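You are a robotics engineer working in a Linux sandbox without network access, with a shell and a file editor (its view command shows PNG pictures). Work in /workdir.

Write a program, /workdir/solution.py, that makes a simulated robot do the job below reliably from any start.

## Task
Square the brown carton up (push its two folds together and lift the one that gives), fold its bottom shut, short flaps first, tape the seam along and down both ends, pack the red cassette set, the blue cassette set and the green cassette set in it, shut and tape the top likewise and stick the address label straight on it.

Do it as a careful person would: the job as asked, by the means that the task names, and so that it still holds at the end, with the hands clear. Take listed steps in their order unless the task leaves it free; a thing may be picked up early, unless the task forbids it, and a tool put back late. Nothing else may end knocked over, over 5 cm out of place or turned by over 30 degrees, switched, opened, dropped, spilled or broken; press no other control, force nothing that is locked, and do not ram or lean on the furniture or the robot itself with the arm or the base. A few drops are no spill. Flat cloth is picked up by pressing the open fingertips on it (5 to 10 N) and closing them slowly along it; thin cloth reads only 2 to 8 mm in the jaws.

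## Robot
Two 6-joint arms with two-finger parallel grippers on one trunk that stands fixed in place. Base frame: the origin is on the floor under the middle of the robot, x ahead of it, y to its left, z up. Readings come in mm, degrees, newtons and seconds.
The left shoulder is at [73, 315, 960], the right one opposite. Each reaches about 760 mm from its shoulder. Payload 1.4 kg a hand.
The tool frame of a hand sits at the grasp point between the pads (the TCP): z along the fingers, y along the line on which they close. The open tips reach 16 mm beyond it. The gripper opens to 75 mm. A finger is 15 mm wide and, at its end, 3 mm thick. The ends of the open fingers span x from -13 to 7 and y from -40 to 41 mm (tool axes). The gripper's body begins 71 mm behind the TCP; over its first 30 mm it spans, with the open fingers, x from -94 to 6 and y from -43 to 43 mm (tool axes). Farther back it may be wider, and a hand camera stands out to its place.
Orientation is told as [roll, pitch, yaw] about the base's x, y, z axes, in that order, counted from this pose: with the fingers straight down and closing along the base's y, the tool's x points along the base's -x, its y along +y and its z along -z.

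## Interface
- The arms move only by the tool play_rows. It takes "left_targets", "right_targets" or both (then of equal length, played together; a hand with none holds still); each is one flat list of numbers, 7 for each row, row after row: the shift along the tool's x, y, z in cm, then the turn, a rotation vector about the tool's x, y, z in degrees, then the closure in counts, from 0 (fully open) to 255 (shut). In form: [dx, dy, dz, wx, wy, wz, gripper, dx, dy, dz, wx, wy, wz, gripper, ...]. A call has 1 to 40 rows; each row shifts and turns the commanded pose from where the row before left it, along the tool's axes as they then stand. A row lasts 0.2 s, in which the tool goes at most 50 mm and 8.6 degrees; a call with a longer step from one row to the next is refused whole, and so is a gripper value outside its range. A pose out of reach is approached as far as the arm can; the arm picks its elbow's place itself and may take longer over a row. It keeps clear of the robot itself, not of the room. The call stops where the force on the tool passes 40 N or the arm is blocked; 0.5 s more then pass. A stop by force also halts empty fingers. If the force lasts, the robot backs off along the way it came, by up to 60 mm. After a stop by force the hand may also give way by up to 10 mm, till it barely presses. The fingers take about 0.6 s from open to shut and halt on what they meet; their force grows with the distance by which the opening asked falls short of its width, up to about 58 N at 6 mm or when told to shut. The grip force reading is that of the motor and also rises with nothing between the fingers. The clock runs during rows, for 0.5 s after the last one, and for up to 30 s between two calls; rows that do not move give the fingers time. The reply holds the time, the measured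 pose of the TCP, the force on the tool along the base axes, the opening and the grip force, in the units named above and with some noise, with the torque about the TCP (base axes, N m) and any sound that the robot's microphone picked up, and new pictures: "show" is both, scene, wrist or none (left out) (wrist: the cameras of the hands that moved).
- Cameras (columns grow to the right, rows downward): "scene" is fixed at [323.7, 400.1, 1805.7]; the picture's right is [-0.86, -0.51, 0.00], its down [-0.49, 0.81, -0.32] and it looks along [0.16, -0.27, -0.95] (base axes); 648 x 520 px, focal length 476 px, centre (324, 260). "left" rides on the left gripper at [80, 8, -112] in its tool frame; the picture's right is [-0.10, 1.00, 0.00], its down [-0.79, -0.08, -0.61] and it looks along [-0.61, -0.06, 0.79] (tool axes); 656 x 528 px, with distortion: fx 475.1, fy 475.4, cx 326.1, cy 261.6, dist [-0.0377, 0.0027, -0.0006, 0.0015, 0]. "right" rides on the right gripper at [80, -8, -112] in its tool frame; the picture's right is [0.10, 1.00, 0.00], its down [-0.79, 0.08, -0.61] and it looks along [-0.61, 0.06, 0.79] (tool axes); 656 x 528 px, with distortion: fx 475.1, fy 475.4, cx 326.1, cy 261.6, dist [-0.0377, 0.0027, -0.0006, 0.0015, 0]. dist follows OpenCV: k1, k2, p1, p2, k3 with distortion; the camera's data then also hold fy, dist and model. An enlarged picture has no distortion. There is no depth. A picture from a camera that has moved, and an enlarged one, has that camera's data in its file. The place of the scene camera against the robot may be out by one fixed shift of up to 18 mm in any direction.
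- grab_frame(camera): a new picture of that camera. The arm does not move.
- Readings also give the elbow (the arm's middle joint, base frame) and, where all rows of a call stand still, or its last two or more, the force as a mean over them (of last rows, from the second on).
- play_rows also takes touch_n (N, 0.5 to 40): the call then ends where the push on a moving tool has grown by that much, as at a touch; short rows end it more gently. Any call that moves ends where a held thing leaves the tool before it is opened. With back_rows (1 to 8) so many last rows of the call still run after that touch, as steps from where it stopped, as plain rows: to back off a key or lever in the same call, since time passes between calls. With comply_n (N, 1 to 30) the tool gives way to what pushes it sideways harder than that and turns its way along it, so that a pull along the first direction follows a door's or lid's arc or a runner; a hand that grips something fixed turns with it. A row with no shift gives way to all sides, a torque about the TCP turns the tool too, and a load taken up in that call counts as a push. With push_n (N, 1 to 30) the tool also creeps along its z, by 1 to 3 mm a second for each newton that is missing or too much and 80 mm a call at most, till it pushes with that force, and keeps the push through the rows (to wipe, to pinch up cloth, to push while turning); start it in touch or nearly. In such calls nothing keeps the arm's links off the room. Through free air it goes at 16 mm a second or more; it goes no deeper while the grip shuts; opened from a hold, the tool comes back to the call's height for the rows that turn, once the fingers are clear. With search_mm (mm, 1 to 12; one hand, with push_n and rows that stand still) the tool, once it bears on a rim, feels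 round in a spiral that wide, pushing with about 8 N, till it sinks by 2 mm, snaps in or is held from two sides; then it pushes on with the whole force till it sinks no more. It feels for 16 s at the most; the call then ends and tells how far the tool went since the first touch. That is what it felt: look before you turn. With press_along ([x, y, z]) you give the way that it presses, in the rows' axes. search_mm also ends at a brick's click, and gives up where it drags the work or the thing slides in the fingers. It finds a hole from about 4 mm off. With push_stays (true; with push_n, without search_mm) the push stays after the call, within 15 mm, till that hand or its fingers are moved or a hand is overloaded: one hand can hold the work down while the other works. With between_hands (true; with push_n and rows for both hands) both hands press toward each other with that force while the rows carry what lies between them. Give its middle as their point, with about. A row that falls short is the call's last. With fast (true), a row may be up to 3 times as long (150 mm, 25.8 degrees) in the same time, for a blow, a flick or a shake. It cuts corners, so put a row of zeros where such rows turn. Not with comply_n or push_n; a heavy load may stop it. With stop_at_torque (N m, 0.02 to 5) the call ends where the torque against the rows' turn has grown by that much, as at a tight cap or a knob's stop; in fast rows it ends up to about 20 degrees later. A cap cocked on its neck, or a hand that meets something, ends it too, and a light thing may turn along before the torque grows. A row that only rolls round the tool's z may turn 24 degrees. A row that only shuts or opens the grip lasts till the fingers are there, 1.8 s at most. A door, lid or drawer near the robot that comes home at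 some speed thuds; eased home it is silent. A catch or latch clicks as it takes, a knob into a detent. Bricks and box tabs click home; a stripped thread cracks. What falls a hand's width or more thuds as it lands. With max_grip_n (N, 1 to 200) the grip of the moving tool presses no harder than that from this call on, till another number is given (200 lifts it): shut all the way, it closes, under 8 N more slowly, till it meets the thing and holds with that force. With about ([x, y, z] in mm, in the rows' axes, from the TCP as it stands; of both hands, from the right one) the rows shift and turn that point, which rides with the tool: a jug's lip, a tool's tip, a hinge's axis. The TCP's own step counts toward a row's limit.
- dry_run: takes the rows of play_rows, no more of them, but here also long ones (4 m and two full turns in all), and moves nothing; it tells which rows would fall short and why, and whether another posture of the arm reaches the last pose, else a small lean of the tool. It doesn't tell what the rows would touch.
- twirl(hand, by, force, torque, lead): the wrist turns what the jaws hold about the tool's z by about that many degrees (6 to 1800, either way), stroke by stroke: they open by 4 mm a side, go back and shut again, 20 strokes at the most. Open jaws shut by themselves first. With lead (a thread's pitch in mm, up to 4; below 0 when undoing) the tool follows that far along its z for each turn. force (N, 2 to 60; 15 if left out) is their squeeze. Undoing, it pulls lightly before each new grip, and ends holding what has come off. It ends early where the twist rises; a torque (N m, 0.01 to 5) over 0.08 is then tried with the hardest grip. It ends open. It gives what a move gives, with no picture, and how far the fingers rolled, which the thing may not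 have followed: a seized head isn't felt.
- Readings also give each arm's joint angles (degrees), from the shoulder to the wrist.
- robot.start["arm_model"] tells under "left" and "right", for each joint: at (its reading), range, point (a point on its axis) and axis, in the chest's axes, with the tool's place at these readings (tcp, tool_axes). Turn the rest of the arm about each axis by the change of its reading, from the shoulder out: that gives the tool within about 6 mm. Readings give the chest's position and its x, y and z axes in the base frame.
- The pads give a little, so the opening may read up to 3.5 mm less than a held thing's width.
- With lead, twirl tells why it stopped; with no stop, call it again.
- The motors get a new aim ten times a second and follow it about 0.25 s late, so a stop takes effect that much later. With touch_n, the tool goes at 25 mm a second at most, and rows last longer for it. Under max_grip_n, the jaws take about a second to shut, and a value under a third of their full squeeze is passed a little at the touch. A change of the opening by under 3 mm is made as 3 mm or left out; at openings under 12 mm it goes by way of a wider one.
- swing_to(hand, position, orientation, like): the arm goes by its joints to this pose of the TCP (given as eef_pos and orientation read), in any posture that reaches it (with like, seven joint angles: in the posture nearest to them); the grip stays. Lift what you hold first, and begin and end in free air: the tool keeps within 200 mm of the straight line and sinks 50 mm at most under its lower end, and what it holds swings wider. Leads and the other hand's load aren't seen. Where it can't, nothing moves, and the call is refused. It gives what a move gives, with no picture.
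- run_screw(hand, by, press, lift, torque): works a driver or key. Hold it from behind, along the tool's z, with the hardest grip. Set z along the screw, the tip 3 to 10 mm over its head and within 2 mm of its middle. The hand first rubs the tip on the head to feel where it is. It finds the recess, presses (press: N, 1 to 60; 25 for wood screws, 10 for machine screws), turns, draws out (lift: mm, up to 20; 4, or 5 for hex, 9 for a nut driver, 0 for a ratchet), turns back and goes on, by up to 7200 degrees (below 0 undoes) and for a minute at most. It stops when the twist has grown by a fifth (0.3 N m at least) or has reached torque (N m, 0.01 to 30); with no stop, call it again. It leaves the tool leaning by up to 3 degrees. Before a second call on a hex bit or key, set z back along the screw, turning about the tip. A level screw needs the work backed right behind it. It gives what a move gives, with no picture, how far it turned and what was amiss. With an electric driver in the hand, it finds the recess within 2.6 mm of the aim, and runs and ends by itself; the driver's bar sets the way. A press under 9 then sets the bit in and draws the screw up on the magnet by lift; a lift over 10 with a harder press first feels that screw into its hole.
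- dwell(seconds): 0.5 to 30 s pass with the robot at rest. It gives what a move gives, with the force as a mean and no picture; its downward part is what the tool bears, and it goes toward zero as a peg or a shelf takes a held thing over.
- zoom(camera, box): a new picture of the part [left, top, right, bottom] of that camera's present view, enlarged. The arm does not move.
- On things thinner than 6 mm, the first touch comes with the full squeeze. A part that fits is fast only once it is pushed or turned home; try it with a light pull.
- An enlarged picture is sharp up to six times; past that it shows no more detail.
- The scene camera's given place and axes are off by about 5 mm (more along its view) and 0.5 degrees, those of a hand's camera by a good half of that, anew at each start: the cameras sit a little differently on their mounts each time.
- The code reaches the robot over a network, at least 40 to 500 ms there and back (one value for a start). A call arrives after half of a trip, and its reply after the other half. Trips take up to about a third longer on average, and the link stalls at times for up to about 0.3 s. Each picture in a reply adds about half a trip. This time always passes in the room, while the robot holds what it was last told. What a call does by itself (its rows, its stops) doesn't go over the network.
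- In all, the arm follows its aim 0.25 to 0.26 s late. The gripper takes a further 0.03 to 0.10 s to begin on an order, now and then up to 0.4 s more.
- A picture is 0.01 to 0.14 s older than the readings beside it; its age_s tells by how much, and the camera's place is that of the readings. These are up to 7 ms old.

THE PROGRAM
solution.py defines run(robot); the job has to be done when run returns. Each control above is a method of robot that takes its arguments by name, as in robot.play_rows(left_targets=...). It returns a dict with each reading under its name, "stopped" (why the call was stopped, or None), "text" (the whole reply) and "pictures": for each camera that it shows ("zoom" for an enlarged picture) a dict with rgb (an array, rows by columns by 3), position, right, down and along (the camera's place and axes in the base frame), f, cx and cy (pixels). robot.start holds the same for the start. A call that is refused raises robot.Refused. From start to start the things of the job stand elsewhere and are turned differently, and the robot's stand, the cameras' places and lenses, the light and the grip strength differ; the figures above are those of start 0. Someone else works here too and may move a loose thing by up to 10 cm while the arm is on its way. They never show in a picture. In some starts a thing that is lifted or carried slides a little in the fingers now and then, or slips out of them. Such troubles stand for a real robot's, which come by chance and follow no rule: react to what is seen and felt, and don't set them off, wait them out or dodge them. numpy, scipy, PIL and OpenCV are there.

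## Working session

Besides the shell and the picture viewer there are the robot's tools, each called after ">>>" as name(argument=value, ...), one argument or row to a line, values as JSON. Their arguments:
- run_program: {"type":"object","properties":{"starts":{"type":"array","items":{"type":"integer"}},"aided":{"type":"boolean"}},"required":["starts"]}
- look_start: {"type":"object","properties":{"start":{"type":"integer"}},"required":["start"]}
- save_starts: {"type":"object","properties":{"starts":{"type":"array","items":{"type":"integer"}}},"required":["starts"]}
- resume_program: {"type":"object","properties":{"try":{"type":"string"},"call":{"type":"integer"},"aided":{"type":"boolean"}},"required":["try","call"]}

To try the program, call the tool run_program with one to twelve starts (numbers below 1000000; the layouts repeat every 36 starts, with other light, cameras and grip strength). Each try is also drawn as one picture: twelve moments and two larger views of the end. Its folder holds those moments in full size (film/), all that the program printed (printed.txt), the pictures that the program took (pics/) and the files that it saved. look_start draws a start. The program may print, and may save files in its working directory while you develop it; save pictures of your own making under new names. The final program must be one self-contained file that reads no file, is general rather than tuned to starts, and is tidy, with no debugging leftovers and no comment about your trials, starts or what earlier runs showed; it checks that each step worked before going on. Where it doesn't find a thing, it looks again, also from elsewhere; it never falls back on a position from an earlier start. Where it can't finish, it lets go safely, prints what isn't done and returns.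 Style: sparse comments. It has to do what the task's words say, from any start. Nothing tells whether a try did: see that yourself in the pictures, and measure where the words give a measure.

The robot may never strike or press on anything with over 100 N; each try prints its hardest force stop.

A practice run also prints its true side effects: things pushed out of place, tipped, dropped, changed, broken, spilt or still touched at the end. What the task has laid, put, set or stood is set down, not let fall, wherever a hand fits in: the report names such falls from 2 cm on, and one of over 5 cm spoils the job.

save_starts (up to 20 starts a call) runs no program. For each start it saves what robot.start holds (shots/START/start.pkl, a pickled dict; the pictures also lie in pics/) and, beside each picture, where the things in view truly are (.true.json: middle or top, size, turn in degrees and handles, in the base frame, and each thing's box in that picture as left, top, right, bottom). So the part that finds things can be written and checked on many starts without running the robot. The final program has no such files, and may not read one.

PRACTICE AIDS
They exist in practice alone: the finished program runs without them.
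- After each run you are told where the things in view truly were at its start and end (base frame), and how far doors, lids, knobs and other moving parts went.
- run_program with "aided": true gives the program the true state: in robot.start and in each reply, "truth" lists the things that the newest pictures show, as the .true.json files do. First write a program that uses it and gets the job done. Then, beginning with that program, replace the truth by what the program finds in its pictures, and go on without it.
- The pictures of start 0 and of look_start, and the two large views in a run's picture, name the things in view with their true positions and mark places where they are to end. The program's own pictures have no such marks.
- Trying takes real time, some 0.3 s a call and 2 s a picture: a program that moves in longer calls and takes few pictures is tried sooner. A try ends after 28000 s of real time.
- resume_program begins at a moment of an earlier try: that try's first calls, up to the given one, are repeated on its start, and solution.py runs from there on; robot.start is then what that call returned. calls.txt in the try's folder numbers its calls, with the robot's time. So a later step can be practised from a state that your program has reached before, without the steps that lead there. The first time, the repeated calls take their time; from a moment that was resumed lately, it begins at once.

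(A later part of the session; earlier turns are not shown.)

```bash
cd /workdir && cat src/kin.py src/space.py src/motion.py
```

```text
import itertools
import re

import cv2
import numpy as np
from scipy import linalg, ndimage, sparse
from scipy.optimize import least_squares
from scipy.spatial.transform import Rotation as Rot

X, Y, Z = np.eye(3)
SIDES = ('left', 'right')
OTHER = {'left': 'right', 'right': 'left'}
SIGN = {'left': -1.0, 'right': 1.0}
DOWN = np.diag([-1.0, 1.0, -1.0])
AHEAD = np.array([[0, 0, 1.0], [0, 1, 0], [-1, 0, 0]])
LIMITS = np.array([[-148, 173], [-88, 118], [2, 175], [-88, 88], [2, 178], [-118, 118]], float)
UPPER, FORE, FORE_ANGLE = 264.0, np.hypot(245, 60), np.arctan2(60, 245)
TIP = np.array([0, 0, 16.0])
TABLE = 740.0
STIFFNESS = np.array([360, 400, 400, 14, 13.5, 14])
FLEX = np.array([0, 0.12, 0, 0.42, 0.7, 0.5])
HAND_WEIGHT = 9.0 * Z, np.array([-30, 0, -100.0])
READ_FOOT = {side: np.array([60, -300 * SIGN[side], 960]) for side in SIDES}
FOOT_AXES = Rot.from_euler('y', -0.55, degrees=True).as_matrix()
# The survey corrects these: where each arm's foot truly is, and the error of each joint's reading.
FOOT = dict(READ_FOOT)
ZERO = {side: np.zeros(6) for side in SIDES}


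def vec(*v):
    return np.array(v, float)


def norm(v):
    return np.linalg.norm(v, axis=-1)


def unit(v):
    return np.asarray(v, float) / norm(v)[..., None]


def sin(deg):
    return np.sin(np.radians(deg))


def cos(deg):
    return np.cos(np.radians(deg))


def heading(deg):
    return vec(cos(deg), sin(deg), 0)


def bearing(v):
    return np.degrees(np.arctan2(v[1], v[0]))


def wrap(deg, period=360.0):
    return (deg + period / 2) % period - period / 2


def rot(axis, deg):
    """Rotation matrix, or a stack of them for an array of angles."""
    k = np.cross(np.eye(3), unit(axis))
    deg = np.asarray(deg, float)[..., None, None]
    return np.eye(3) + sin(deg) * k + (1 - cos(deg)) * (k @ k)


def rotvec(R):
    return np.degrees(Rot.from_matrix(R).as_rotvec())


def from_rotvec(w):
    return Rot.from_rotvec(np.radians(w)).as_matrix()


def from_rpy(rpy):
    return Rot.from_euler('xyz', rpy, degrees=True).as_matrix() @ DOWN


def frame(z, y):
    """Tool axes with the fingers along z, closing as nearly as can be along y."""
    z = unit(z)
    y = unit(y - z * (z @ y))
    return np.column_stack([np.cross(y, z), y, z])


def forward(side, q):
    """TCP, tool axes and the (origin, axes) of upper arm, forearm and wrist, for one or many postures."""
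    s, q = SIGN[side], np.moveaxis(np.asarray(q, float), -1, 0)
    R0 = FOOT_AXES @ rot(Z, s * q[0])
    shoulder = FOOT[side] + R0 @ vec(20, 0, 0)
    R1 = R0 @ rot(Y, q[1])
    elbow = shoulder + R1 @ vec(0, 0, UPPER)
    R2 = R1 @ rot(Y, q[2] - 90)
    wrist = elbow + R2 @ vec(245, 0, 60)
    R3 = R2 @ rot(Y, q[3])
    R5 = R3 @ rot(Z, -s * (q[4] - 90)) @ rot(X, s * q[5])
    tcp = wrist + R3 @ vec(74, 0, 0) + R5 @ vec(166.3, 0, -44)
    return tcp, R5 @ AHEAD, ((shoulder, R1), (elbow, R2), (wrist, R3))


def inverse(side, p, R):
    """Joint angles for one or many poses, and the degrees left to the nearest limit."""
    s = SIGN[side]
    x, y, z = np.moveaxis((p - R @ vec(44, 0, 166.3) - FOOT[side]) @ FOOT_AXES, -1, 0)
    azimuth = np.degrees(np.arctan2(y, x))
    M = rot(Z, -azimuth) @ FOOT_AXES.T @ R @ AHEAD.T
    pitch = wrap(np.degrees(np.arctan2(-M[..., 2, 0], M[..., 0, 0])) - 60) + 60
    yaw = np.degrees(np.arcsin(np.clip(M[..., 1, 0], -1, 1)))
    M = rot(Z, -yaw) @ rot(Y, -pitch) @ M
    roll = np.degrees(np.arctan2(M[..., 2, 1], M[..., 1, 1]))
    r, h = np.hypot(x, y) - 20 - 74 * cos(pitch), z + 74 * sin(pitch)
    d = np.hypot(r, h)
    bend = np.arccos(np.clip((d * d - UPPER ** 2 - FORE ** 2) / (2 * UPPER * FORE), -1, 1))
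    lean = np.degrees(np.arctan2(r, h) - np.arctan2(FORE * np.sin(bend), UPPER + FORE * np.cos(bend)))
    elbow = np.degrees(bend + FORE_ANGLE)
    q = np.stack([s * azimuth, lean, elbow, pitch - lean - elbow + 90, 90 - s * yaw, s * roll], -1)
    room = np.minimum(q - ZERO[side] - LIMITS[:, 0], LIMITS[:, 1] + ZERO[side] - q).min(-1)
    return q, np.minimum(room, (UPPER + FORE - d) / 2)


def read_joints(side, p, R):
    """The joints' readings that go with a pose as the robot tells it."""
    return inverse(side, FOOT[side] + FOOT_AXES @ (p - READ_FOOT[side]), FOOT_AXES @ R)[0]


def read_pose(side, q):
    """The pose that the robot tells for these readings of its joints."""
    p, R, _ = forward(side, q)
    return READ_FOOT[side] + (p - FOOT[side]) @ FOOT_AXES, FOOT_AXES.T @ R


def jacobian(side, q):
    """Shift in mm and turn in degrees of the tool for each degree of each joint."""
    p, R, _ = forward(side, np.vstack([q, q + 0.01 * np.eye(6)]))
    return np.hstack([p[1:] - p[0], rotvec(R[1:] @ R[0].T)]).T / 0.01


def torques(side, q, force, at):
    """The joints' torques with which the tool's point at pushes with force."""
    return jacobian(side, q).T @ np.concatenate([np.degrees(force), np.cross(forward(side, q)[1] @ at, force)]) / 1000


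def yielding(side, q, force, at):
    """By how many degrees the soft joints give way under that push."""
    return np.degrees(torques(side, q, force, at) / STIFFNESS)


def droop(side, q, weight=None):
    """What weight bends the joints by beyond their readings."""
    return -FLEX * sum(torques(side, q, *w) for w in (HAND_WEIGHT, weight) if w is not None)


def braced(side, p, R, force, at=TIP):
    """The pose to ask for so that the soft joints hold the tool at (p, R) while its point at pushes with force."""
    q = inverse(side, p, R)[0]
    return forward(side, q + yielding(side, q, force, at))[:2]
# Balls (x, y, z, radius) that cover the arm's links, the hand and one finger.
LINK_BALLS = (
    np.array([(0, 0, z, 42) for z in (70, 135, 200, 264)], float),
    np.array([(x, 0, 60, r) for x, r in ((40, 40), (90, 34), (140, 32), (190, 34), (245, 44))], float),
    np.array([(40, 0, 0, 34), (74, 0, 38, 34), (74, 0, 62, 32)], float))
HAND_BALLS = np.array([(x, y, -78, 14) for x in (-83, -57, -31, -5) for y in (-31, 0, 31)]
                      + [(-85, 0, -102, 14), (-44, 0, -112, 30), (-44, 0, -140, 30), (-44, 0, -168, 34)]
                      + [(x, 0, -126, 9) for x in (5, 25, 45, 65)] + [(88, 0, -123, 21)], float)
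FINGER_BALLS = np.array([(1, 1, 12, 4), (2, 2, -3, 4), (-16, 2, -3, 4), (0, 5, -25, 6), (-16, 5, -25, 6),
                         (-34, 5, -25, 6), (-3, 10, -50, 10), (-27, 10, -50, 10), (-52, 10, -50, 10),
                         (-84, 10, -61, 10)], float)
FINGER_HULL = np.array([(6, 1.5, 14, 1), (-5, 1.5, 14, 1)] + [(x, y, -70, 1) for x in (6, -94) for y in (0, 22)], float)


class Block:
    """A box with its middle, its axes and its full size."""

    def __init__(self, middle, axes, size):
        self.middle, self.size = np.array(middle, float), np.array(size, float)
        self.axes = rot(Z, axes) if np.isscalar(axes) else axes

    def distance(self, points):
        d = np.abs((points - self.middle) @ self.axes) - self.size / 2
        return norm(np.maximum(d, 0)) + np.minimum(d.max(-1), 0)


def place_balls(balls, p, R):
    centres = p[..., None, :] + balls[:, :3] @ np.swapaxes(R, -1, -2)
    return np.concatenate([centres, np.broadcast_to(balls[:, 3:], centres.shape[:-1] + (1,))], -1)


def arm_balls(side, q, width, load=None, tips=True):
    """Balls round the arm in postures q; without tips the finger ends are left out."""
    p, R, links = forward(side, q)
    finger = FINGER_BALLS[0 if tips else 3:] + vec(0, width / 2, 0, 0)
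    hand = [HAND_BALLS, finger, finger * vec(1, -1, 1, 1)] + ([] if load is None else [load])
    parts = [place_balls(b, *link) for b, link in zip(LINK_BALLS, links)]
    return np.concatenate(parts + [place_balls(np.concatenate(hand), p, R)], -2)


def arm_solids(side, q, width, load=None):
    """Groups of balls whose hulls cover the arm, for what it hides from a camera."""
    p, R, links = forward(side, q)
    finger = FINGER_HULL + vec(0, width / 2, 0, 0)
    hand = [HAND_BALLS[:13], HAND_BALLS[13:16], HAND_BALLS[16:], finger, finger * vec(1, -1, 1, 1)] + ([] if load is None else [load])
    return [place_balls(b, *link) for b, link in zip(LINK_BALLS, links)] + [place_balls(b, p, R) for b in hand]


def outline(block, spacing=20.0):
    """Points round a block at its middle height, as balls without size."""
    corners = block.size[:2] / 2 * np.array([(1, 1), (-1, 1), (-1, -1), (1, -1), (1, 1)])
    rim = np.concatenate([np.linspace(p, q, int(norm(q - p) / spacing) + 1, False) for p, q in zip(corners, corners[1:])])
    return np.pad(block.middle + rim @ block.axes[:, :2].T, ((0, 0), (0, 1)))


def gap(balls, blocks):
    """The least distance between the balls and the blocks."""
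    least = np.full(balls.shape[:-2], 1e3)
    for block in blocks:
        least = np.minimum(least, (block.distance(balls[..., :3]) - balls[..., 3]).min(-1))
    return least


def gap_between(a, b):
    """The least distance between two arms; the robot wants more room round the links than round the hands."""
    ra, rb = (c[..., 3] + 9 * (np.arange(c.shape[-2]) < 12) for c in (a, b))
    return (norm(a[..., :, None, :3] - b[..., None, :, :3]) - ra[..., :, None] - rb[..., None, :]).min((-1, -2))


TABLE_TOP = Block((600, 0, TABLE - 50), 0, (1200, 2400, 100))
ROBOT_BODY = [Block((0, 0, 870), 0, (330, 900, 50)), Block((0, 0, 1200), 0, (70, 70, 700)),
              Block((0, 0, 1620), 0, (260, 420, 220))]


def hand(azimuth, tilt, roll=0.0):
    """Tool axes: fingers lean from straight down toward azimuth, then the hand rolls about them."""
    return rot(Z, azimuth) @ rot(Y, -np.asarray(tilt, float)) @ DOWN @ rot(Z, roll)


def hands(azimuths, tilts, rolls):
    return hand(*np.array(list(itertools.product(azimuths, tilts, rolls)), float).T)


def easel(foot, yaw, width=425.0):
    """The leaning leaflet and its stand; foot is the middle of its lower edge, which runs along yaw."""
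    back = np.cross(heading(yaw), Z)
    back *= np.sign(back[0])
    axes = frame(Z * cos(30) + back * sin(30), back)
    return Block(vec(*foot[:2], TABLE) + axes @ vec(0, 60, 140), axes, (width, 125, 325))
class Trouble(Exception):
    """A step did not work."""


class Blocked(Trouble):
    """An arm was stopped on its way."""


class Slipped(Trouble):
    """A held thing has left the fingers."""


def glide(a, b, speed=30.0, turn=6.0, about=None, steps=None):
    """Poses along the straight way from pose a to pose b; about is the tool point that goes straight."""
    about = np.zeros(3) if about is None else about
    w = rotvec(a[1].T @ b[1])
    pa, pb = a[0] + a[1] @ about, b[0] + b[1] @ about
    far = max(np.linalg.norm(pb - pa), np.linalg.norm(b[0] - a[0]))
    n = steps or int(max(1, np.ceil(far / speed), np.ceil(np.linalg.norm(w) / turn)))
    path = []
    for t in np.arange(1, n + 1) / n:
        R = a[1] @ from_rotvec(w * t)
        path.append((pa + (pb - pa) * t - R @ about, R))
    return path


def through(stops, speed=30.0, turn=6.0, about=None):
    return [pose for ends in zip(stops, stops[1:]) for pose in glide(*ends, speed, turn, about)]


def repeated(Rs, count):
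    return np.repeat(Rs[:, None], count, 1)


def counts(width):
    return int(np.clip(255 * (1 - width / 75), 0, 255))


class Arms:
    """Keeps the commanded poses of both hands and plays paths on them."""

    def __init__(self, robot):
        self.robot = robot
        self.reply = robot.start
        self.trim = {s: np.zeros(6) for s in SIDES}
        self.weight = {s: None for s in SIDES}
        self.aim = {s: self.pose(s) for s in SIDES}
        self.command = {s: self.told(s) for s in SIDES}
        self.closure = {s: 0 if self.opening(s) > 70 else 255 for s in SIDES}
        self.load = {s: None for s in SIDES}
        self.random = np.random.default_rng(0)
        self.heard = []

    def resume(self):
        """Takes the hands' aims from where they are."""
        self.aim = {s: self.pose(s) for s in SIDES}

    def told(self, side):
        return np.array(self.reply[side + '_eef_pos']), from_rpy(self.reply[side + '_orientation'])

    def joints(self, side):
        """The true angles of the joints."""
        q = read_joints(side, *self.told(side)) + ZERO[side]
        return q + droop(side, q, self.weight[side])

    def pose(self, side):
        return forward(side, self.joints(side))[:2]

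    def opening(self, side):
        return self.reply[side + '_opening']

    def force(self, side):
        return np.array(self.reply.get(side + '_mean force', self.reply[side + '_wrist_force']))

    def borne(self, side, p, R, *closure):
        """The pose to ask for so that the hand with its load comes to (p, R)."""
        q = inverse(side, p, R)[0]
        sag = 0 if self.weight[side] is None else yielding(side, q, *self.weight[side])
        return *read_pose(side, q - droop(side, q, self.weight[side]) - ZERO[side] + sag + self.trim[side]), *closure

    def rows(self, side, path):
        p0, R0 = self.command[side]
        rows = []
        for p, R, *closure in path:
            if closure:
                self.closure[side] = closure[0]
            rows += [*(R0.T @ (p - p0) / 10), *rotvec(R0.T @ R), self.closure[side]]
            p0, R0 = p, R
        return [float(v) for v in rows]

    def refine(self, paths):
        """Splits the steps that are too long for one row."""
        fine, last = {s: [] for s in paths}, dict(self.command)
        for row in zip(*paths.values()):
            steps = max(len(glide(last[s], pose, 48, 8.3)) for s, pose in zip(paths, row))
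            for s, pose in zip(paths, row):
                fine[s] += glide(last[s], pose, steps=steps)[:-1] + [pose]
                last[s] = pose
        return fine

    def play(self, paths, **options):
        """Plays {side: poses} together; returns why it stopped early, or None."""
        count = max(len(p) for p in paths.values())
        paths = {s: list(p) + [p[-1] if p else self.aim[s]] * (count - len(p)) for s, p in paths.items()}
        fine = self.refine({s: [self.borne(s, *pose) for pose in p] for s, p in paths.items()})
        self.heard = []
        for first in range(0, len(next(iter(fine.values()))), 40):
            part = {s: p[first:first + 40] for s, p in fine.items()}
            targets = {s + '_targets': self.rows(s, p) for s, p in part.items()}
            self.reply = self.robot.play_rows(**targets, **options)
            self.heard += re.findall(r'\w+', ' '.join(re.findall('heard:(.*)', self.reply['text'])))
            short = re.findall(r'short by ([\d.]+) mm and ([\d.]+) degrees', self.reply['text'])
            amiss = 'would meet' in self.reply['text'] or any(float(far) > 6 or float(turn) > 3 for far, turn in short)
            stopped = self.reply['stopped'] or (amiss and 'out of reach')
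            for s, p in part.items():
                self.command[s] = self.told(s) if stopped else p[-1][:2]
                self.aim[s] = self.pose(s) if stopped else paths[s][-1][:2]
            if self.reply['stopped']:
                self.command = {s: self.told(s) for s in SIDES}
            if 'out of reach' in self.reply['text']: note('REACH', self.reply['text'].partition('out of reach')[2][:260].replace('\n', ' '))
            if stopped:
                note('STOP', self.reply['time'], self.reply['stopped'])
                if 'left the tool' in stopped:
                    raise Slipped('a thing keeps slipping out of the fingers')
                return stopped
        return None

    def follow(self, side, path, **options):
        """Plays a path through free air, and makes up for it if the arm then stands off its aim."""
        self.trim[side] = np.zeros(6)
        stopped = self.play({side: path}, **options)
        if not stopped and np.abs(self.posture(side) - self.joints(side)).max() > (1.6 if self.weight[side] is None else 4):
            note('resync', side, self.posture(side) - self.joints(side))
            self.command[side] = self.borne(side, *self.pose(side))
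            stopped = self.play({side: path[-1:] * 2})
        return stopped

    def level(self, side):
        """In free air: trims the joints until they read as they are meant to."""
        for _ in range(2):
            self.trim[side] = self.trim[side] + self.posture(side) - self.joints(side)
            self.play({side: [self.aim[side]] * 2})

    def move(self, side, p, R=None, speed=30.0, turn=6.0, about=None, rest=0, **options):
        goal = (np.array(p, float), self.aim[side][1] if R is None else R)
        return self.play({side: glide(self.aim[side], goal, speed, turn, about) + [goal] * rest}, **options)

    def shift(self, side, d, **options):
        return self.move(side, self.aim[side][0] + d, **options)

    def grip(self, side, width, **options):
        self.closure[side] = counts(width)
        self.play({side: [self.aim[side]]}, **options)
        return self.opening(side)

    def hold(self, side, balls, weight=0.0, at=None):
        """Notes what the hand carries: balls round it, and its weight and where that acts, in the tool's axes."""
        self.load[side], self.weight[side] = balls, (Z * weight, at) if weight else None

    def posture(self, side):
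        return inverse(side, *self.aim[side])[0]

    def width(self, side):
        return max(self.opening(side), 75 * (1 - self.closure[side] / 255))

    def balls(self, side):
        return arm_balls(side, self.posture(side), self.width(side), self.load[side])

    def clearance(self, side, q, blocks, other=True):
        balls = arm_balls(side, q, self.width(side), self.load[side])
        clear = np.minimum(gap(balls, blocks), gap(balls[..., 4:, :], ROBOT_BODY))
        return np.minimum(clear, gap_between(balls, self.balls(OTHER[side]))) if other else clear

    def route(self, side, goal, blocks, margin=25.0):
        """Postures from here to the goal between which the joints can turn evenly without a knock."""
        start = self.posture(side)
        ends = np.clip(self.clearance(side, np.array([start, goal]), blocks) - 3, -50, margin)
        tcp = forward(side, np.array([start, goal]))[0]

        def free(a, b):
            q = np.linspace(a, b, int(np.abs(a - b).max() / 2.5) + 2)
            p = forward(side, q)[0]
            need = np.minimum(margin, (ends + 0.2 * norm(p[:, None] - tcp)).min(-1))
            return (self.clearance(side, q, blocks) >= need).all()

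        if free(start, goal):
            return [start, goal]
        trees = [[start]], [[goal]]
        for pose, tree in zip((self.aim[side], forward(side, goal)), trees):
            for d in (Z * 60, Z * 150, pose[1][:, 2] * -80, pose[1][:, 2] * -80 + Z * 80):
                q, room = inverse(side, pose[0] + d, pose[1])
                if room > 1 and free(tree[0][0], q):
                    tree.append([tree[0][0], q])
        pairs = sorted(itertools.product(*trees), key=lambda t: len(t[0]) + len(t[1]))
        for a, b in pairs:
            if free(a[-1], b[-1]):
                return a + b[::-1]
        for attempt in range(400):
            q = (start + goal) / 2 + vec(0, -20, -10, 0, 0, 0) + self.random.normal(0, 12 + attempt / 10, 6)
            q = np.clip(q, LIMITS[:, 0] + 8, LIMITS[:, 1] - 8)
            q[2] = max(q[2], 35)
            if self.clearance(side, q, blocks) < margin or norm(inverse(side, *forward(side, q)[:2])[0] - q) > 1:
                continue
            reached = []
            for tree in trees:
                branch = next((b for b in tree[:12] if free(b[-1], q)), None)
                if branch is not None:
                    reached.append(branch)
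                    tree.append(branch + [q])
            if len(reached) == 2:
                return reached[0] + [q] + reached[1][::-1]
        raise Trouble(f'no free way for the {side} arm')

    def travel_path(self, side, p, R, blocks, speed=42.0, turn=7.5, margin=25.0):
        goal, room = inverse(side, np.array(p, float), R)
        if room < 0 or self.clearance(side, goal, blocks) < -3:
            raise Trouble(f'the {side} arm cannot get to its place')
        stops = self.route(side, goal, blocks, margin)
        q = np.concatenate([np.linspace(a, b, 60) for a, b in zip(stops, stops[1:])])
        ps, Rs, _ = forward(side, q)
        cost = np.maximum.reduce([norm(np.diff(ps, axis=0)) / speed, np.abs(np.diff(q, axis=0)).max(-1) / 12,
                                  norm(rotvec(np.swapaxes(Rs[:-1], 1, 2) @ Rs[1:])) / turn])
        cost = np.concatenate([[0], np.cumsum(cost + 1e-6)])
        at = np.linspace(0, cost[-1], int(cost[-1]) + 2)[1:]
        at = np.insert(at, -1, at[-1] - 0.3 * at[0])
        return list(zip(*forward(side, np.column_stack([np.interp(at, cost, j) for j in q.T]))[:2]))

    def travel(self, side, p, R, blocks, speed=42.0, turn=7.5, margin=25.0, **options):
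        return self.follow(side, self.travel_path(side, p, R, blocks, speed, turn, margin), **options)

    def reach(self, side, p, R, blocks):
        """Travels to a pose, with the other arm parked if it is in the way."""
        try:
            path = self.travel_path(side, p, R, blocks)
        except Trouble:
            self.park(OTHER[side], blocks)
            path = self.travel_path(side, p, R, blocks)
        return self.follow(side, path)

    def score(self, side, p, R, width, blocks, touched=(), other=True, load=None):
        """How good paths (last but one axis of p) are: joint room and clearance, capped where ample."""
        q, room = inverse(side, p, R)
        score = np.minimum(room.min(-1), 15) - 30 * (np.abs(np.diff(q, axis=-2)) > 120).any((-1, -2))
        for part in np.array_split(np.flatnonzero(score > 0), 1 + room.size // 400):
            balls = arm_balls(side, q[part], width, load)
            clear = np.minimum(gap(balls, blocks), gap(balls[..., 4:, :], ROBOT_BODY))
            clear = np.minimum(clear, gap(arm_balls(side, q[part], width, tips=False), touched) + 6)
            if other:
                clear = np.minimum(clear, gap_between(balls, self.balls(OTHER[side])) - 4)
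            score[part] = np.minimum(score[part], clear.min(-1) * 0.75)
        return score

    def pair(self, plans, widths=(0, 0), count=30):
        """Of each hand's (scores, positions, axes), the best two paths on which the arms stay apart, and their score."""
        tops = [np.argsort(-plans[s][0])[:count] for s in SIDES]
        moments = np.unique(np.linspace(0, plans['left'][1].shape[1] - 1, 7).astype(int))
        left, right = (arm_balls(s, inverse(s, *(x[top][:, moments] for x in plans[s][1:]))[0], width)
                       for s, top, width in zip(SIDES, tops, widths))
        apart = np.array([gap_between(balls, right).min(-1) for balls in left])
        scores = [plans[s][0][top] for s, top in zip(SIDES, tops)]
        total = np.minimum(np.minimum.outer(*scores), (apart - 6) / 2)
        best = np.unravel_index(np.argmax(total + 0.05 * np.add.outer(*scores)), total.shape)
        return total[best], {s: (plans[s][1][top[i]], plans[s][2][top[i]]) for s, top, i in zip(SIDES, tops, best)}

    def lag(self, side, at=TIP):
        (p, R), (aim, axes) = self.pose(side), self.aim[side]
        return aim + axes @ at - p - R @ at

    def feel(self, side, way, far, step=5.0, at=TIP):
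        """Creeps along way until the tool's point at stays behind; returns where that point is, or None."""
        free = self.lag(side, at) @ way
        for _ in range(int(np.ceil(far / step))):
            self.shift(side, way * step, speed=step / 2)
            if self.reply['stopped'] or self.lag(side, at) @ way - free > 2.5:
                p, R = self.pose(side)
                return p + R @ at
        return None

    def park(self, side, blocks):
        self.travel(side, *forward(side, vec(-40, -5, 88, 75, 90, 0))[:2], blocks)

    def point(self, side, at=TIP):
        p, R = self.pose(side)
        return p + R @ at

    def settle(self, side, goal, at=TIP, within=0.8, mask=1.0):
        """Corrects the command until the tool's point at reads as goal."""
        for _ in range(4):
            miss = (goal - self.point(side, at)) * mask
            if norm(miss) < within:
                break
            self.shift(side, miss * min(1.0, 8 / norm(miss)), speed=4)

    def travel_both(self, goals, blocks):
        """Brings both hands to their goals, one after the other, in an order that leaves room."""
        for first in (*SIDES, None):
            if first is None:
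                first = 'left'
                self.park('right', blocks)
            home = self.aim[first]
            try:
                path = self.travel_path(first, *goals[first], blocks)
                self.aim[first] = goals[first]
                self.travel_path(OTHER[first], *goals[OTHER[first]], blocks)
            except Trouble:
                continue
            finally:
                self.aim[first] = home
            self.follow(first, path)
            return self.travel(OTHER[first], *goals[OTHER[first]], blocks)
        raise Trouble('the arms cannot both get to their places')
```

```bash
cd /workdir && cat src/cam.py src/calib.py src/box.py src/see.py src/find.py
```

```text
# Hue, half its width, least and most saturation, least and most brightness, all against the table's grey.
COLOURS = {'red': (-8, 17, 0.25, 9, -2.2, 9), 'green': (-143, 25, 0.2, 9, -1.8, 9), 'blue': (120, 25, 0.25, 9, -1.6, 9),
           'card': (-58, 13, 0.22, 0.75, -1.4, 9), 'tape': (-66, 12, 0.68, 9, -1.7, 9),
           'dark': (0, 999, -9, 0.35, -9, -0.7), 'paper': (0, 999, -9, 0.2, -0.3, 9)}


def within(x, low, high, soft):
    return np.clip(np.minimum(x - low, high - x) / soft + 0.5, 0, 1)


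class View:
    """A picture without distortion and the camera that took it."""

    def __init__(self, picture, source):
        self.source, self.rgb = source, np.ascontiguousarray(picture['rgb'])
        self.K = np.array([[picture['f'], 0, picture['cx'] - 0.5],
                           [0, picture.get('fy', picture['f']), picture['cy'] - 0.5], [0, 0, 1]])
        if picture.get('dist') is not None:
            self.rgb = cv2.undistort(self.rgb, self.K, np.array(picture['dist'], float))
        self.p = np.array(picture['position'], float)
        self.R = Rot.from_matrix(np.column_stack([picture[k] for k in ('right', 'down', 'along')])).as_matrix()

    def reset(self, white):
        self.free = np.pad(np.ones(np.subtract(self.rgb.shape[:2], 8), np.float32), 4)
        self.white, self.masks = white, {}

    def project(self, points):
        d = (np.asarray(points, float) - self.p) @ self.R
        return d[..., :2] / np.maximum(d[..., 2:], 1e-3) * self.K.diagonal()[:2] + self.K[:2, 2]

    def rays(self, pixels):
        xy = (np.asarray(pixels, float) - self.K[:2, 2]) / self.K.diagonal()[:2]
        return np.concatenate([xy, np.ones_like(xy[..., :1])], -1) @ self.R.T

    def sample(self, image, points):
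        """The image's values at a grid of points in space; zero outside the picture."""
        return cv2.remap(image, np.clip(self.project(points), -9, 9999).astype(np.float32), None, cv2.INTER_LINEAR)

    def hide(self, balls):
        """Marks the part of the picture that a solid round these balls covers."""
        balls = balls[(balls[:, :3] - self.p) @ self.R[:, 2] > balls[:, 3] / 2 + 8]
        if len(balls):
            ring = rot(Z, np.arange(0, 360, 30)) @ X @ self.R.T
            pixels = self.project(balls[:, None, :3] + ring * (balls[:, 3:, None] * 1.1 + 2)).reshape(-1, 2)
            cv2.fillConvexPoly(self.free, cv2.convexHull(np.clip(pixels, -2e4, 2e4).astype(np.int32)), 0)

    def tones(self):
        return np.log((cv2.GaussianBlur(self.rgb.astype(np.float32), (0, 0), 0.8) + 8) / (self.white + 8).astype(np.float32))

    def mask(self, colour):
        """How well each pixel has that colour, from 0 to 1."""
        if colour not in self.masks:
            r, g, b = np.moveaxis(self.tones(), -1, 0)
            hue, width, pale, rich, dim, bright = COLOURS[colour]
            self.masks[colour] = (within(wrap(np.degrees(np.arctan2(b - g, r - g)) - hue), -width, width, 8)
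                                  * within(np.hypot(r - g, b - g), pale, rich, 0.12) * within(g, dim, bright, 0.3))
        return self.masks[colour]
def features(view):
    """Rays in the camera's axes, pixels and descriptors of the marks on bright things."""
    grey = cv2.cvtColor(view.rgb, cv2.COLOR_RGB2GRAY)
    bright = ndimage.maximum_filter(grey, 9) > 0.55 * np.percentile(grey, 97)
    keys, codes = cv2.SIFT_create(1500, contrastThreshold=0.02).detectAndCompute(grey, bright.astype(np.uint8))
    pixels = np.array([k.pt for k in keys]).reshape(-1, 2) - 0.25
    codes = np.sqrt(codes / codes.sum(1, keepdims=True)) if keys else np.zeros((0, 128))
    return unit(view.rays(pixels)) @ view.R, pixels, codes


def matches(a, b, marks_a, marks_b):
    """Index pairs of the marks on one flat thing that views a and b share."""
    (rays_a, pixels_a, codes_a), (rays_b, pixels_b, codes_b) = marks_a, marks_b
    if min(len(codes_a), len(codes_b)) < 15 or norm(a.p - b.p) < 30:
        return np.zeros((0, 2), int)
    apart = np.sqrt(np.maximum(2 - 2 * codes_a @ codes_b.T, 0))
    i, j, nearest = np.arange(len(apart)), apart.argmin(1), np.partition(apart, 1, 1)
    wa, wb = rays_a @ a.R.T, rays_b[j] @ b.R.T
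    skew = np.abs(np.cross(wa, wb) @ (b.p - a.p)) / np.maximum(*(norm(np.cross(w, b.p - a.p)) for w in (wa, wb)))
    keep = (nearest[:, 0] < 0.8 * nearest[:, 1]) & (apart.argmin(0)[j] == i) & (skew < 0.2) & (norm(pixels_a - pixels_b[j]) > 4)
    pairs = np.column_stack([i, j])[keep]
    if len(pairs) >= 15:
        pairs = pairs[cv2.findHomography(pixels_a[pairs[:, 0]], pixels_b[pairs[:, 1]], cv2.RANSAC, 1.5)[1].ravel() > 0]
    return pairs if len(pairs) >= 12 else pairs[:0]


def tracks(views, cameras, least=3):
    """For each mark that several cameras saw, its ray from each of them, or zeros."""
    marks = [features(v) for v in views]
    first = np.cumsum([0] + [len(m[0]) for m in marks])
    links = np.concatenate([matches(views[i], views[j], marks[i], marks[j]) + first[[i, j]]
                            for i, j in itertools.combinations(range(len(views)), 2)])
    graph = sparse.coo_matrix((np.ones(len(links)), links.T), (first[-1], first[-1]))
    count, track = sparse.csgraph.connected_components(graph, directed=False)
    rays = np.zeros((count, max(cameras) + 1, 3))
    rays[track, np.repeat(cameras, np.diff(first))] = np.concatenate([m[0] for m in marks])
    return rays[rays.any(-1).sum(1) >= least]


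def intersect(p, R, rays, trust):
    """The points where the tracks' rays meet, and the projections across those rays."""
    w = (R @ rays[..., None])[..., 0]
    across = np.eye(3) - w[..., None] * w[..., None, :]
    weighted = trust[..., None, None] * across
    spread = np.linalg.inv(weighted.sum(1) + 1e-9 * np.eye(3))
    return (spread @ (weighted @ p[..., None]).sum(1))[..., 0], spread, w, across


def adjust(place, sigma, rays):
    """Bundle adjustment: the values, each within its sigma, for which the cameras place(values) agree."""
    seen = rays.any(-1)
    values, trust = np.zeros(len(sigma)), seen * 1.0
    for scale in np.r_[np.geomspace(60, 0.6, 14), 0.6, 0.6] / 475:
        p, R = place(values)
        for _ in range(2):
            points = intersect(p, R, rays, trust)[0]
            depth = np.maximum(norm(points[:, None] - p), 100)
            miss = norm((points[:, None] - p) / depth[..., None] - (R @ rays[..., None])[..., 0])
            trust = seen / (1 + (miss / scale) ** 2) ** 2 / (depth * max(scale / 8, 0.4 / 475)) ** 2
        points, spread, w, across = intersect(p, R, rays, trust)
        J = np.concatenate([-across, np.radians(depth)[..., None, None] * np.cross(np.eye(3), w[..., None, :])], -1)
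        weighted = trust[..., None, None] * np.swapaxes(J, -1, -2)
        slope = (weighted @ (points[:, None] - p)[..., None]).sum(0).ravel()
        coupled = weighted.reshape(len(rays), -1, 3)
        H = linalg.block_diag(*(weighted @ J).sum(0)) - np.tensordot(coupled @ spread, coupled, ([0, 2], [0, 2]))
        moved = (place(values + 1e-3 * step) for step in np.diag(sigma))
        G = np.array([np.hstack([q - p, rotvec(Q @ np.swapaxes(R, 1, 2))]).ravel() / 1e-3 for q, Q in moved])
        values = values - sigma * np.linalg.solve(G @ H @ G.T + np.eye(len(sigma)), G @ slope + values / sigma)
    return values, points, seen & (miss < 1 / 475)


def calibrate(scenes, views):
    """Finds the errors of the joints, the feet and the cameras' mounts from marks seen in many postures.

    Returns them by camera, the marks' places and how many marks each camera had a share in."""
    rays = tracks(scenes + views, [0] * len(scenes) + list(range(1, len(views) + 1)))
    groups = {s: [i for i, v in enumerate(views) if v.source == s] for s in SIDES}
    q, offsets, turns = (np.array(x) for x in zip(*[(v.arms[v.source][0], *v.mount) for v in views]))

    def place(values):
        p, R = np.zeros((len(views) + 1, 3)), np.zeros((len(views) + 1, 3, 3))
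        p[0], R[0] = scenes[0].mount[0] + values[:3], scenes[0].mount[1] @ from_rotvec(values[3:6])
        for (side, group), e in zip(groups.items(), values[6:36].reshape(2, 15)):
            tcp, axes, _ = forward(side, q[group] + e[6:12])
            own = values[36:].reshape(-1, 6)[group]
            p[1:][group] = tcp + e[12:] + (axes @ (offsets[group] + e[:3])[..., None])[..., 0] + own[:, :3]
            R[1:][group] = axes @ turns[group] @ from_rotvec(e[3:6] + own[:, 3:])
        return p, R

    arm = np.repeat((2.5, 0.3, 0.5, 2.5, 5), 3)
    sigma = np.r_[np.repeat((10, 0.5), 3), arm, arm, np.tile(np.repeat((0.8, 0.12), 3), len(views))]
    values, points, used = adjust(place, sigma, rays)
    errors = dict(zip(('scene', *SIDES), np.split(values[:36], (6, 21))))
    return errors, points[used.sum(1) >= 3], used.sum(0)


def rough_middle(views, guess):
    """Where the marks that stand high over the table lie, as far as uncorrected cameras tell."""
    rays = tracks(views, range(len(views)), 2)
    points = intersect(np.array([v.p for v in views]), np.array([v.R for v in views]), rays, rays.any(-1) * 1.0)[0]
    points = points[(np.abs(points - guess) < (300, 500, 170)).all(1)]
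    return vec(*np.percentile(points, (15, 85), 0).mean(0)[:2], guess[2]) if len(points) > 20 else guess
LENGTH, WIDTH, DEPTH, FLAP = 200.0, 140.0, 96.0, 72.0
SHORT, LONG = [(0, 1), (0, -1)], [(1, 1), (1, -1)]
FLAPS = SHORT + LONG
CASSETTE = vec(112, 37, 72)


class Carton:
    """The carton: its middle, its axes (along its length, across it, out of the end being worked on),
    the angle between its walls and the angles by which the flaps of that end and of the other are folded in."""

    def __init__(self, middle, axes, shear=90.0, folds=(0, 0, 0, 0), under=(0, 0, 0, 0)):
        self.middle, self.shear = np.array(middle, float), shear
        self.axes = rot(Z, axes) if np.isscalar(axes) else axes
        self.folds, self.under = np.array(folds, float), np.array(under, float)

    def but(self, **changes):
        return Carton(**{**vars(self), **changes})

    def at(self, *local):
        return self.middle + self.axes @ vec(*local)

    def wall(self, flap):
        """The middle of a wall (axis, sign) and its outward normal."""
        (axis, sign), c, s = flap, cos(self.shear), sin(self.shear)
        out = self.axes @ (Y if axis else vec(s, -c, 0)) * sign
        return self.at(*(vec(c, s, 0) * WIDTH if axis else X * LENGTH) * sign / 2) + 2 * out, out

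    def flap_axes(self, flap, angle, end=1):
        """Outward, along the crease and toward the free edge, for a flap folded in by angle."""
        out, up = self.wall(flap)[1], self.axes[:, 2] * end
        crease = np.cross(up, out)
        return rot(crease, -np.asarray(angle, float)) @ np.column_stack([out, crease, up])

    def on_flap(self, flap, angle, radius, along=0.0, off=0.0, end=1):
        hinge = self.wall(flap)[0] + self.axes[:, 2] * (44, 48)[flap[0]] * end
        local = np.stack(np.broadcast_arrays(off, along, radius), -1)[..., None]
        return hinge + (self.flap_axes(flap, angle, end) @ local)[..., 0]

    def flap(self, flap, angle=None, end=1):
        angle = (self.folds if end > 0 else self.under)[FLAPS.index(flap)] if angle is None else angle
        middle = self.on_flap(flap, angle, FLAP / 2, end=end)
        return Block(middle[..., None, :] if np.ndim(angle) else middle, self.flap_axes(flap, angle, end), (3, (134, 196)[flap[0]], FLAP))

    def walls(self):
        return [Block(self.wall(f)[0], self.flap_axes(f, 0), ((3, WIDTH, 88), (3, LENGTH, DEPTH))[f[0]]) for f in FLAPS]

    def plates(self):
        return self.walls() + [self.flap(f, end=end) for end in (1, -1) for f in FLAPS]

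    def body(self, flaps=True):
        """A block round the carton, with or without the flaps of the end being worked on."""
        above, below = (FLAP * max(cos(f.min()), 0.03) for f in (self.folds if flaps else vec(90), self.under))
        size = LENGTH + 8 + WIDTH * abs(cos(self.shear)), WIDTH * sin(self.shear) + 8, DEPTH + above + below
        return Block(self.at(0, 0, (above - below) / 2), self.axes, size)


def lying(x, y, yaw, shear=2.0, lift=0.0):
    """The carton on its front wall, whose middle is at (x, y), with its bottom as the end being worked on."""
    u = heading(yaw)
    middle = vec(x, y, TABLE + lift + 3.7 + WIDTH / 2 * sin(shear)) + u * WIDTH / 2 * cos(shear)
    return Carton(middle, np.column_stack([u, Z, np.cross(u, Z)]), shear)


def cassette(x, y, yaw, lift=0.0):
    return Block((x, y, TABLE + lift + CASSETTE[2] / 2), yaw, CASSETTE)
def first_hit(eye, points, blocks, shrink=0.0):
    """How far along the way from the eye to each point the first block lies, as a fraction."""
    first = np.full(points.shape[:-1], np.inf)
    for block in blocks:
        half = np.maximum(block.size / 2 - shrink, 0.01)
        start, way = (eye - block.middle) @ block.axes, (points - eye) @ block.axes + 1e-9
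        a, b = (-half - start) / way, (half - start) / way
        enter = np.minimum(a, b).max(-1)
        first = np.minimum(first, np.where((enter < np.maximum(a, b).min(-1)) & (enter > 0), enter, np.inf))
    return first


def edge_samples(blocks, spacing):
    """Points along the blocks' edges: the block, the edge's axis and the place in units of the block's size."""
    rows = []
    for (b, block), axis in itertools.product(enumerate(blocks), range(3)):
        count = int(block.size[axis] / spacing)
        corners = itertools.product((-0.5, 0.5) if block.size[0] > 5 else (0,), (-0.5, 0.5))
        for t, corner in itertools.product(range(count), corners):
            rows.append((b, axis, *np.insert(corner, axis, (t + 0.5) / count - 0.5)))
    rows = np.array(rows)
    return rows[:, 0].astype(int), rows[:, 1].astype(int), rows[:, 2:]


def edge_points(blocks, samples):
    which, axis, place = samples
    middles, axes, sizes = (np.array([getattr(b, k) for b in blocks])[which] for k in ('middle', 'axes', 'size'))
    return middles + (axes @ (place * sizes)[..., None])[..., 0], axes[np.arange(len(which)), :, axis]


def facing(block, eye):
    """Of a thin plate, whose rims look dark, only the face that is turned to the eye."""
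    if block.size[0] > 5:
        return block
    normal = block.axes[:, 0] * np.sign((eye - block.middle) @ block.axes[:, 0])
    return Block(block.middle + normal * block.size[0] / 2, block.axes, block.size * vec(0, 1, 1))


def edge_evidence(view, blocks, samples, colour, others, offsets):
    """For the edge points in sight: their indices, normals, whether they are on the outline, and how much
    the picture looks like their edge at each offset along the normal."""
    blocks = [facing(b, view.p) for b in blocks]
    points, ways = edge_points(blocks, samples)
    sight = points - view.p
    seen = (first_hit(view.p, points, blocks + others, 0.6) > 1) & (np.abs((unit(sight) * ways).sum(-1)) < 0.95)
    seen = np.flatnonzero(seen & (view.sample(view.free, points[None])[0] > 0.9))
    if not len(seen):
        return seen, np.zeros((0, 3)), np.zeros(0, bool), np.zeros((0, len(offsets)))
    points, normals = points[seen], unit(np.cross(sight, ways)[seen])
    pixel = norm(sight[seen])[:, None, None] / view.K[0, 0] * normals[:, None]
    line = points[:, None] + offsets[:, None] * normals[:, None]
    tones = view.tones()
    step = sum(view.sample(tones, line + pixel + ways[seen, None] * t) - view.sample(tones, line - pixel + ways[seen, None] * t)
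               for t in (-1.5, 0, 1.5)) / 3
    strength = norm(step) + 2 * norm(step - step.mean(-1, keepdims=True))
    body = [np.isfinite(first_hit(view.p, points + s * vec(1.5, 7)[:, None, None] * normals, blocks)).any(0)[:, None] for s in (-1, 1)]
    shown = [view.sample(view.mask(colour), line + s * 2.5 * pixel) for s in (-1, 1)]
    gate = np.prod([np.where(b, m, 1 - 0.6 * m) for b, m in zip(body, shown)], 0) * np.where(body[0] & body[1], 0.6, 1)
    return seen, normals, (body[0] ^ body[1])[:, 0], strength / (strength + 0.3) * gate * view.sample(view.free, line)


def fit(shape, guess, sigma, views, colour, others=(), spacing=7.0):
    """The values near guess for which the edges of the blocks shape(values) lie on edges in the views.

    Also returns the share of the outline that the pictures bear out and the length of it in sight."""
    guess, sigma, random = np.array(guess, float), np.array(sigma, float), np.random.default_rng(0)
    samples, values = edge_samples(shape(guess), spacing), guess
    for spread in (1, 0.5, 0.2, 0.06):
        blocks = shape(values)
        points = edge_points(blocks, samples)[0]
        moves = np.array([edge_points(shape(values + 0.01 * s), samples)[0] - points for s in np.diag(sigma)]) * 100
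        reach = 2 + 2 * spread * np.percentile(norm(norm(moves).T), 90)
        offsets = np.linspace(-reach, reach, 101)
        parts = [edge_evidence(v, blocks, samples, colour, list(others), offsets) for v in views]
        seen, normals, outline, evidence = map(np.concatenate, zip(*parts))
        if outline.sum() < 5:
            return guess, 0.0, 0.0
        slopes, rows = (moves[:, seen] * normals).sum(-1) * 50 / reach, np.arange(len(seen))
        best, scatter = np.zeros(len(guess)), np.full(len(guess), float(spread))
        for width in (9, 7, 5, 3, 2, 1):
            smooth = ndimage.uniform_filter1d(ndimage.maximum_filter1d(evidence, width), width + 1 - width % 2)
            trials = best + scatter * random.normal(size=(300, len(guess)))
            score = smooth[rows, np.clip(np.rint(trials @ slopes).astype(int) + 50, 0, 100)].sum(1)
            elite = trials[np.argsort(norm(trials + (values - guess) / sigma) ** 2 * 0.5 - score)[:20]]
            best, scatter = elite.mean(0), elite.std(0) * 1.2 + 0.03 * spread
        values = values + best * sigma
    found = ndimage.maximum_filter1d(evidence, int(150 / reach) | 1)[rows, np.clip(np.rint(best @ slopes).astype(int) + 50, 0, 100)]
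    return values, (found[outline] > 0.3).mean(), outline.sum() * spacing


CELL = 5.0
GROUND = np.stack(np.meshgrid(np.arange(150, 880, CELL), np.arange(-850, 800, CELL), [TABLE], indexing='ij'), -1)[:, :, 0]


def plan_of(views, colour, height, others=()):
    """For each cell of the table, how well the views agree on that colour at that height; nan where none sees it."""
    points, total, count = GROUND + Z * height, 0, 0
    for view in views:
        free = (view.sample(view.free, points) > 0.9) & (first_hit(view.p, points, others) > 1)
        total, count = total + free * view.sample(view.mask(colour), points), count + free
    return total / np.where(count, count, np.nan)


def patch(yaw, size, offset=(0, 0), rim=15.0):
    """A template for plans: a rectangle against its surround."""
    half = np.ceil((norm(vec(*size)) / 2 + norm(vec(*offset)) + rim) / CELL)
    cells = np.stack(np.meshgrid(*[np.arange(-half, half + 1) * CELL] * 2, indexing='ij'), -1) @ rot(Z, yaw)[:2, :2]
    beyond = (np.abs(cells - offset) - np.divide(size, 2)).max(-1)
    inner, outer = beyond < 0, (beyond > 0) & (beyond < rim)
    return inner / inner.sum() - 0.7 * outer / outer.sum()


def locate(layers, period=180, count=3, least=0.2):
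    """The few (x, y, yaw) at which the layers, each a plan with a patch's size and offset, match best."""
    yaws, found = np.arange(0, period, 5), []
    scores = np.array([sum(cv2.filter2D(np.nan_to_num(plan, nan=0.15), -1, patch(yaw, *form)) for plan, *form in layers) for yaw in yaws])
    while len(found) < count and scores.max() > least * len(layers):
        k, i, j = np.unravel_index(np.argmax(scores), scores.shape)
        found.append(vec(*GROUND[i, j, :2], wrap(yaws[k])))
        scores[np.abs(wrap(yaws - yaws[k], period)) < 30, max(i - 3, 0):i + 4, max(j - 3, 0):j + 4] = 0
    return found


def best_fit(shape, guesses, *details, least=0.55):
    """Of the fits from several guesses, the values that the pictures bear out best; None if they bear out none."""
    values, best = None, least
    for guess in guesses:
        found, support, _ = fit(shape, guess, *details)
        if support > best:
            values, best = found, support
        if best > 0.85:
            break
    SUPPORT[0] = best * 100
    return values
LABEL = vec(76, 114)


def gun_parts(x, y, yaw):
    """The handle and the roll of the gun as it lies on its side."""
    at = lambda *local: vec(x, y, TABLE) + rot(Z, yaw) @ vec(*local)
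    return [Block(at(-89.5, -20, 29), yaw, (130, 24, 32)), Block(at(35, 8, 29), yaw, (80, 80, 50))]


def label_sheet(x, y, yaw, height=75.0):
    return Block((x, y, TABLE + height), rot(Z, yaw) @ np.column_stack([Z, X, Y]), (0.2, *LABEL))


def find_table(views):
    """The table's near edge and its left and right ends."""
    grey = np.nan_to_num(plan_of(views, 'paper', 0)) > 0.5
    xs, ys = GROUND[:, 0, 0], GROUND[0, :, 1]
    near = np.argmax(grey[:, np.abs(ys) < 450].mean(1) > 0.25)
    ends = ys[ndimage.binary_opening(grey[near + 10:near + 70].mean(0) > 0.5, np.ones(15))]
    return xs[near] - CELL / 2, ends.max(), ends.min()


def inside(table, points, margin=(0, 0)):
    """How far the points lie within the table's edges, less a margin at its near edge and at its ends."""
    near, left, right = table
    return np.minimum(points[..., 0] - near - margin[0], np.minimum(left - points[..., 1], points[..., 1] - right) - margin[1])


def find_leaflet(marks):
    marks = marks[(marks[:, 2] > TABLE + 85) & (marks[:, 0] > 540) & (np.abs(marks[:, 1]) < 600)]
    if len(marks) < 30:
        raise Trouble('the leaflet is not to be seen')
    feet = marks[:, :2] - np.outer(marks[:, 2] - TABLE, (0.577, 0))
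    line = least_squares(lambda k: k[0] + k[1] * feet[:, 1] - feet[:, 0], (np.median(feet[:, 0]), 0), loss='cauchy', f_scale=4).x
    y = np.percentile(marks[np.abs(line[0] + line[1] * feet[:, 1] - feet[:, 0]) < 8, 1], (1, 99)).mean() - 18
    return easel((line[0] + line[1] * y, y), bearing((line[1], 1)), 470)


def find_flat(views, others=()):
    """The flat carton's (x, y, yaw) and how far it seems to lie over the table."""
    shape = lambda k: lying(*k[:3], lift=k[3]).plates()
    guesses = [(*(p[:2] - 70 * heading(p[2])[:2]), p[2], 0) for p in locate([(plan_of(views, 'card', 10, others), (340, 240))], count=2)]
    values = best_fit(shape, guesses, (7, 7, 2, 6), views, 'card', others, 12)
    if values is None:
        return None
    middle = vec(*values[:2], TABLE + values[3] + 11) + 70 * heading(values[2])

    def slots(yaw):
        lines = middle + np.array(list(itertools.product((-105, -85, -65, 65, 85, 105), range(-40, -19), (0,))))[:, (1, 0, 2)] @ rot(Z, yaw).T
        tones, free = (np.concatenate([v.sample(image(v), lines.reshape(6, -1, 3)) for v in views])
                       for image in (lambda v: v.tones()[..., 1], lambda v: v.free))
        return np.mean((np.median(tones, 1) - tones.min(1))[free.min(1) > 0.9].tolist() or 0.2)

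    yaw = wrap(max((values[2], values[2] + 180), key=slots))
    return best_fit(shape, [(*(middle - 70 * heading(yaw))[:2], yaw, values[3])], (2, 2, 1, 3), views, 'card', others, 12)


def elsewhere(views, box, others):
    """Where on the table an opened carton in that state may be."""
    body = box.body()
    level, top = np.flatnonzero(np.abs(body.axes[2]) < 0.5), 2 * (body.middle[2] - TABLE)
    for place in locate([(plan_of(views, 'card', share * top, others), body.size[level]) for share in (0.1, 0.4, 0.7)], count=2):
        R = rot(Z, wrap(place[2] - bearing(body.axes[:, level[0]]), 180))
        yield box.but(middle=vec(*place[:2], body.middle[2]) + R @ (box.middle - body.middle), axes=R @ box.axes)


def find_gun(views, others=()):
    guesses = locate([(plan_of(views, 'red', 57, others), (62, 62), (35, 8)), (plan_of(views, 'red', 42, others), (130, 24), (-90, -20)),
                      (plan_of(views, 'tape', 53, others), (100, 100), (35, 8))], 360, 1, 0.3)
    return best_fit(lambda k: gun_parts(*k)[:1], guesses, (4, 4, 3), views, 'red', [*others, *(gun_parts(*g)[1] for g in guesses)], 4, least=0.4)


def find_label(views, table, others=()):
    """The label as it lies on its feeder."""
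    dark = plan_of(views, 'dark', 72, others) * (inside(table, GROUND, (10, 70)) > 0), (120, 118), (0, 26)
    light = ndimage.grey_closing(np.nan_to_num(plan_of(views, 'paper', 75, others)), 3), LABEL
    guesses = [g for g in locate([dark, dark, light], 360, 8) if abs(wrap(g[2] + 90)) < 75]
    return best_fit(lambda k: [label_sheet(*k)], guesses, (6, 6, 4), views, 'paper', others, 4)


def find_cassette(views, colour, others=(), masked=()):
    """A cassette set that stands on its long edge."""
    clear = np.all([b.distance(GROUND + Z * 30) > 0 for b in [TABLE_TOP, *masked]], 0)
    guesses = locate([(plan_of(views, colour, height, others) * clear, CASSETTE[:2]) for height in (70, 45)])
    return best_fit(lambda k: [cassette(*k)], [(*g, 0) for g in guesses], (8, 8, 5, 3), views, colour, others, 6)
```

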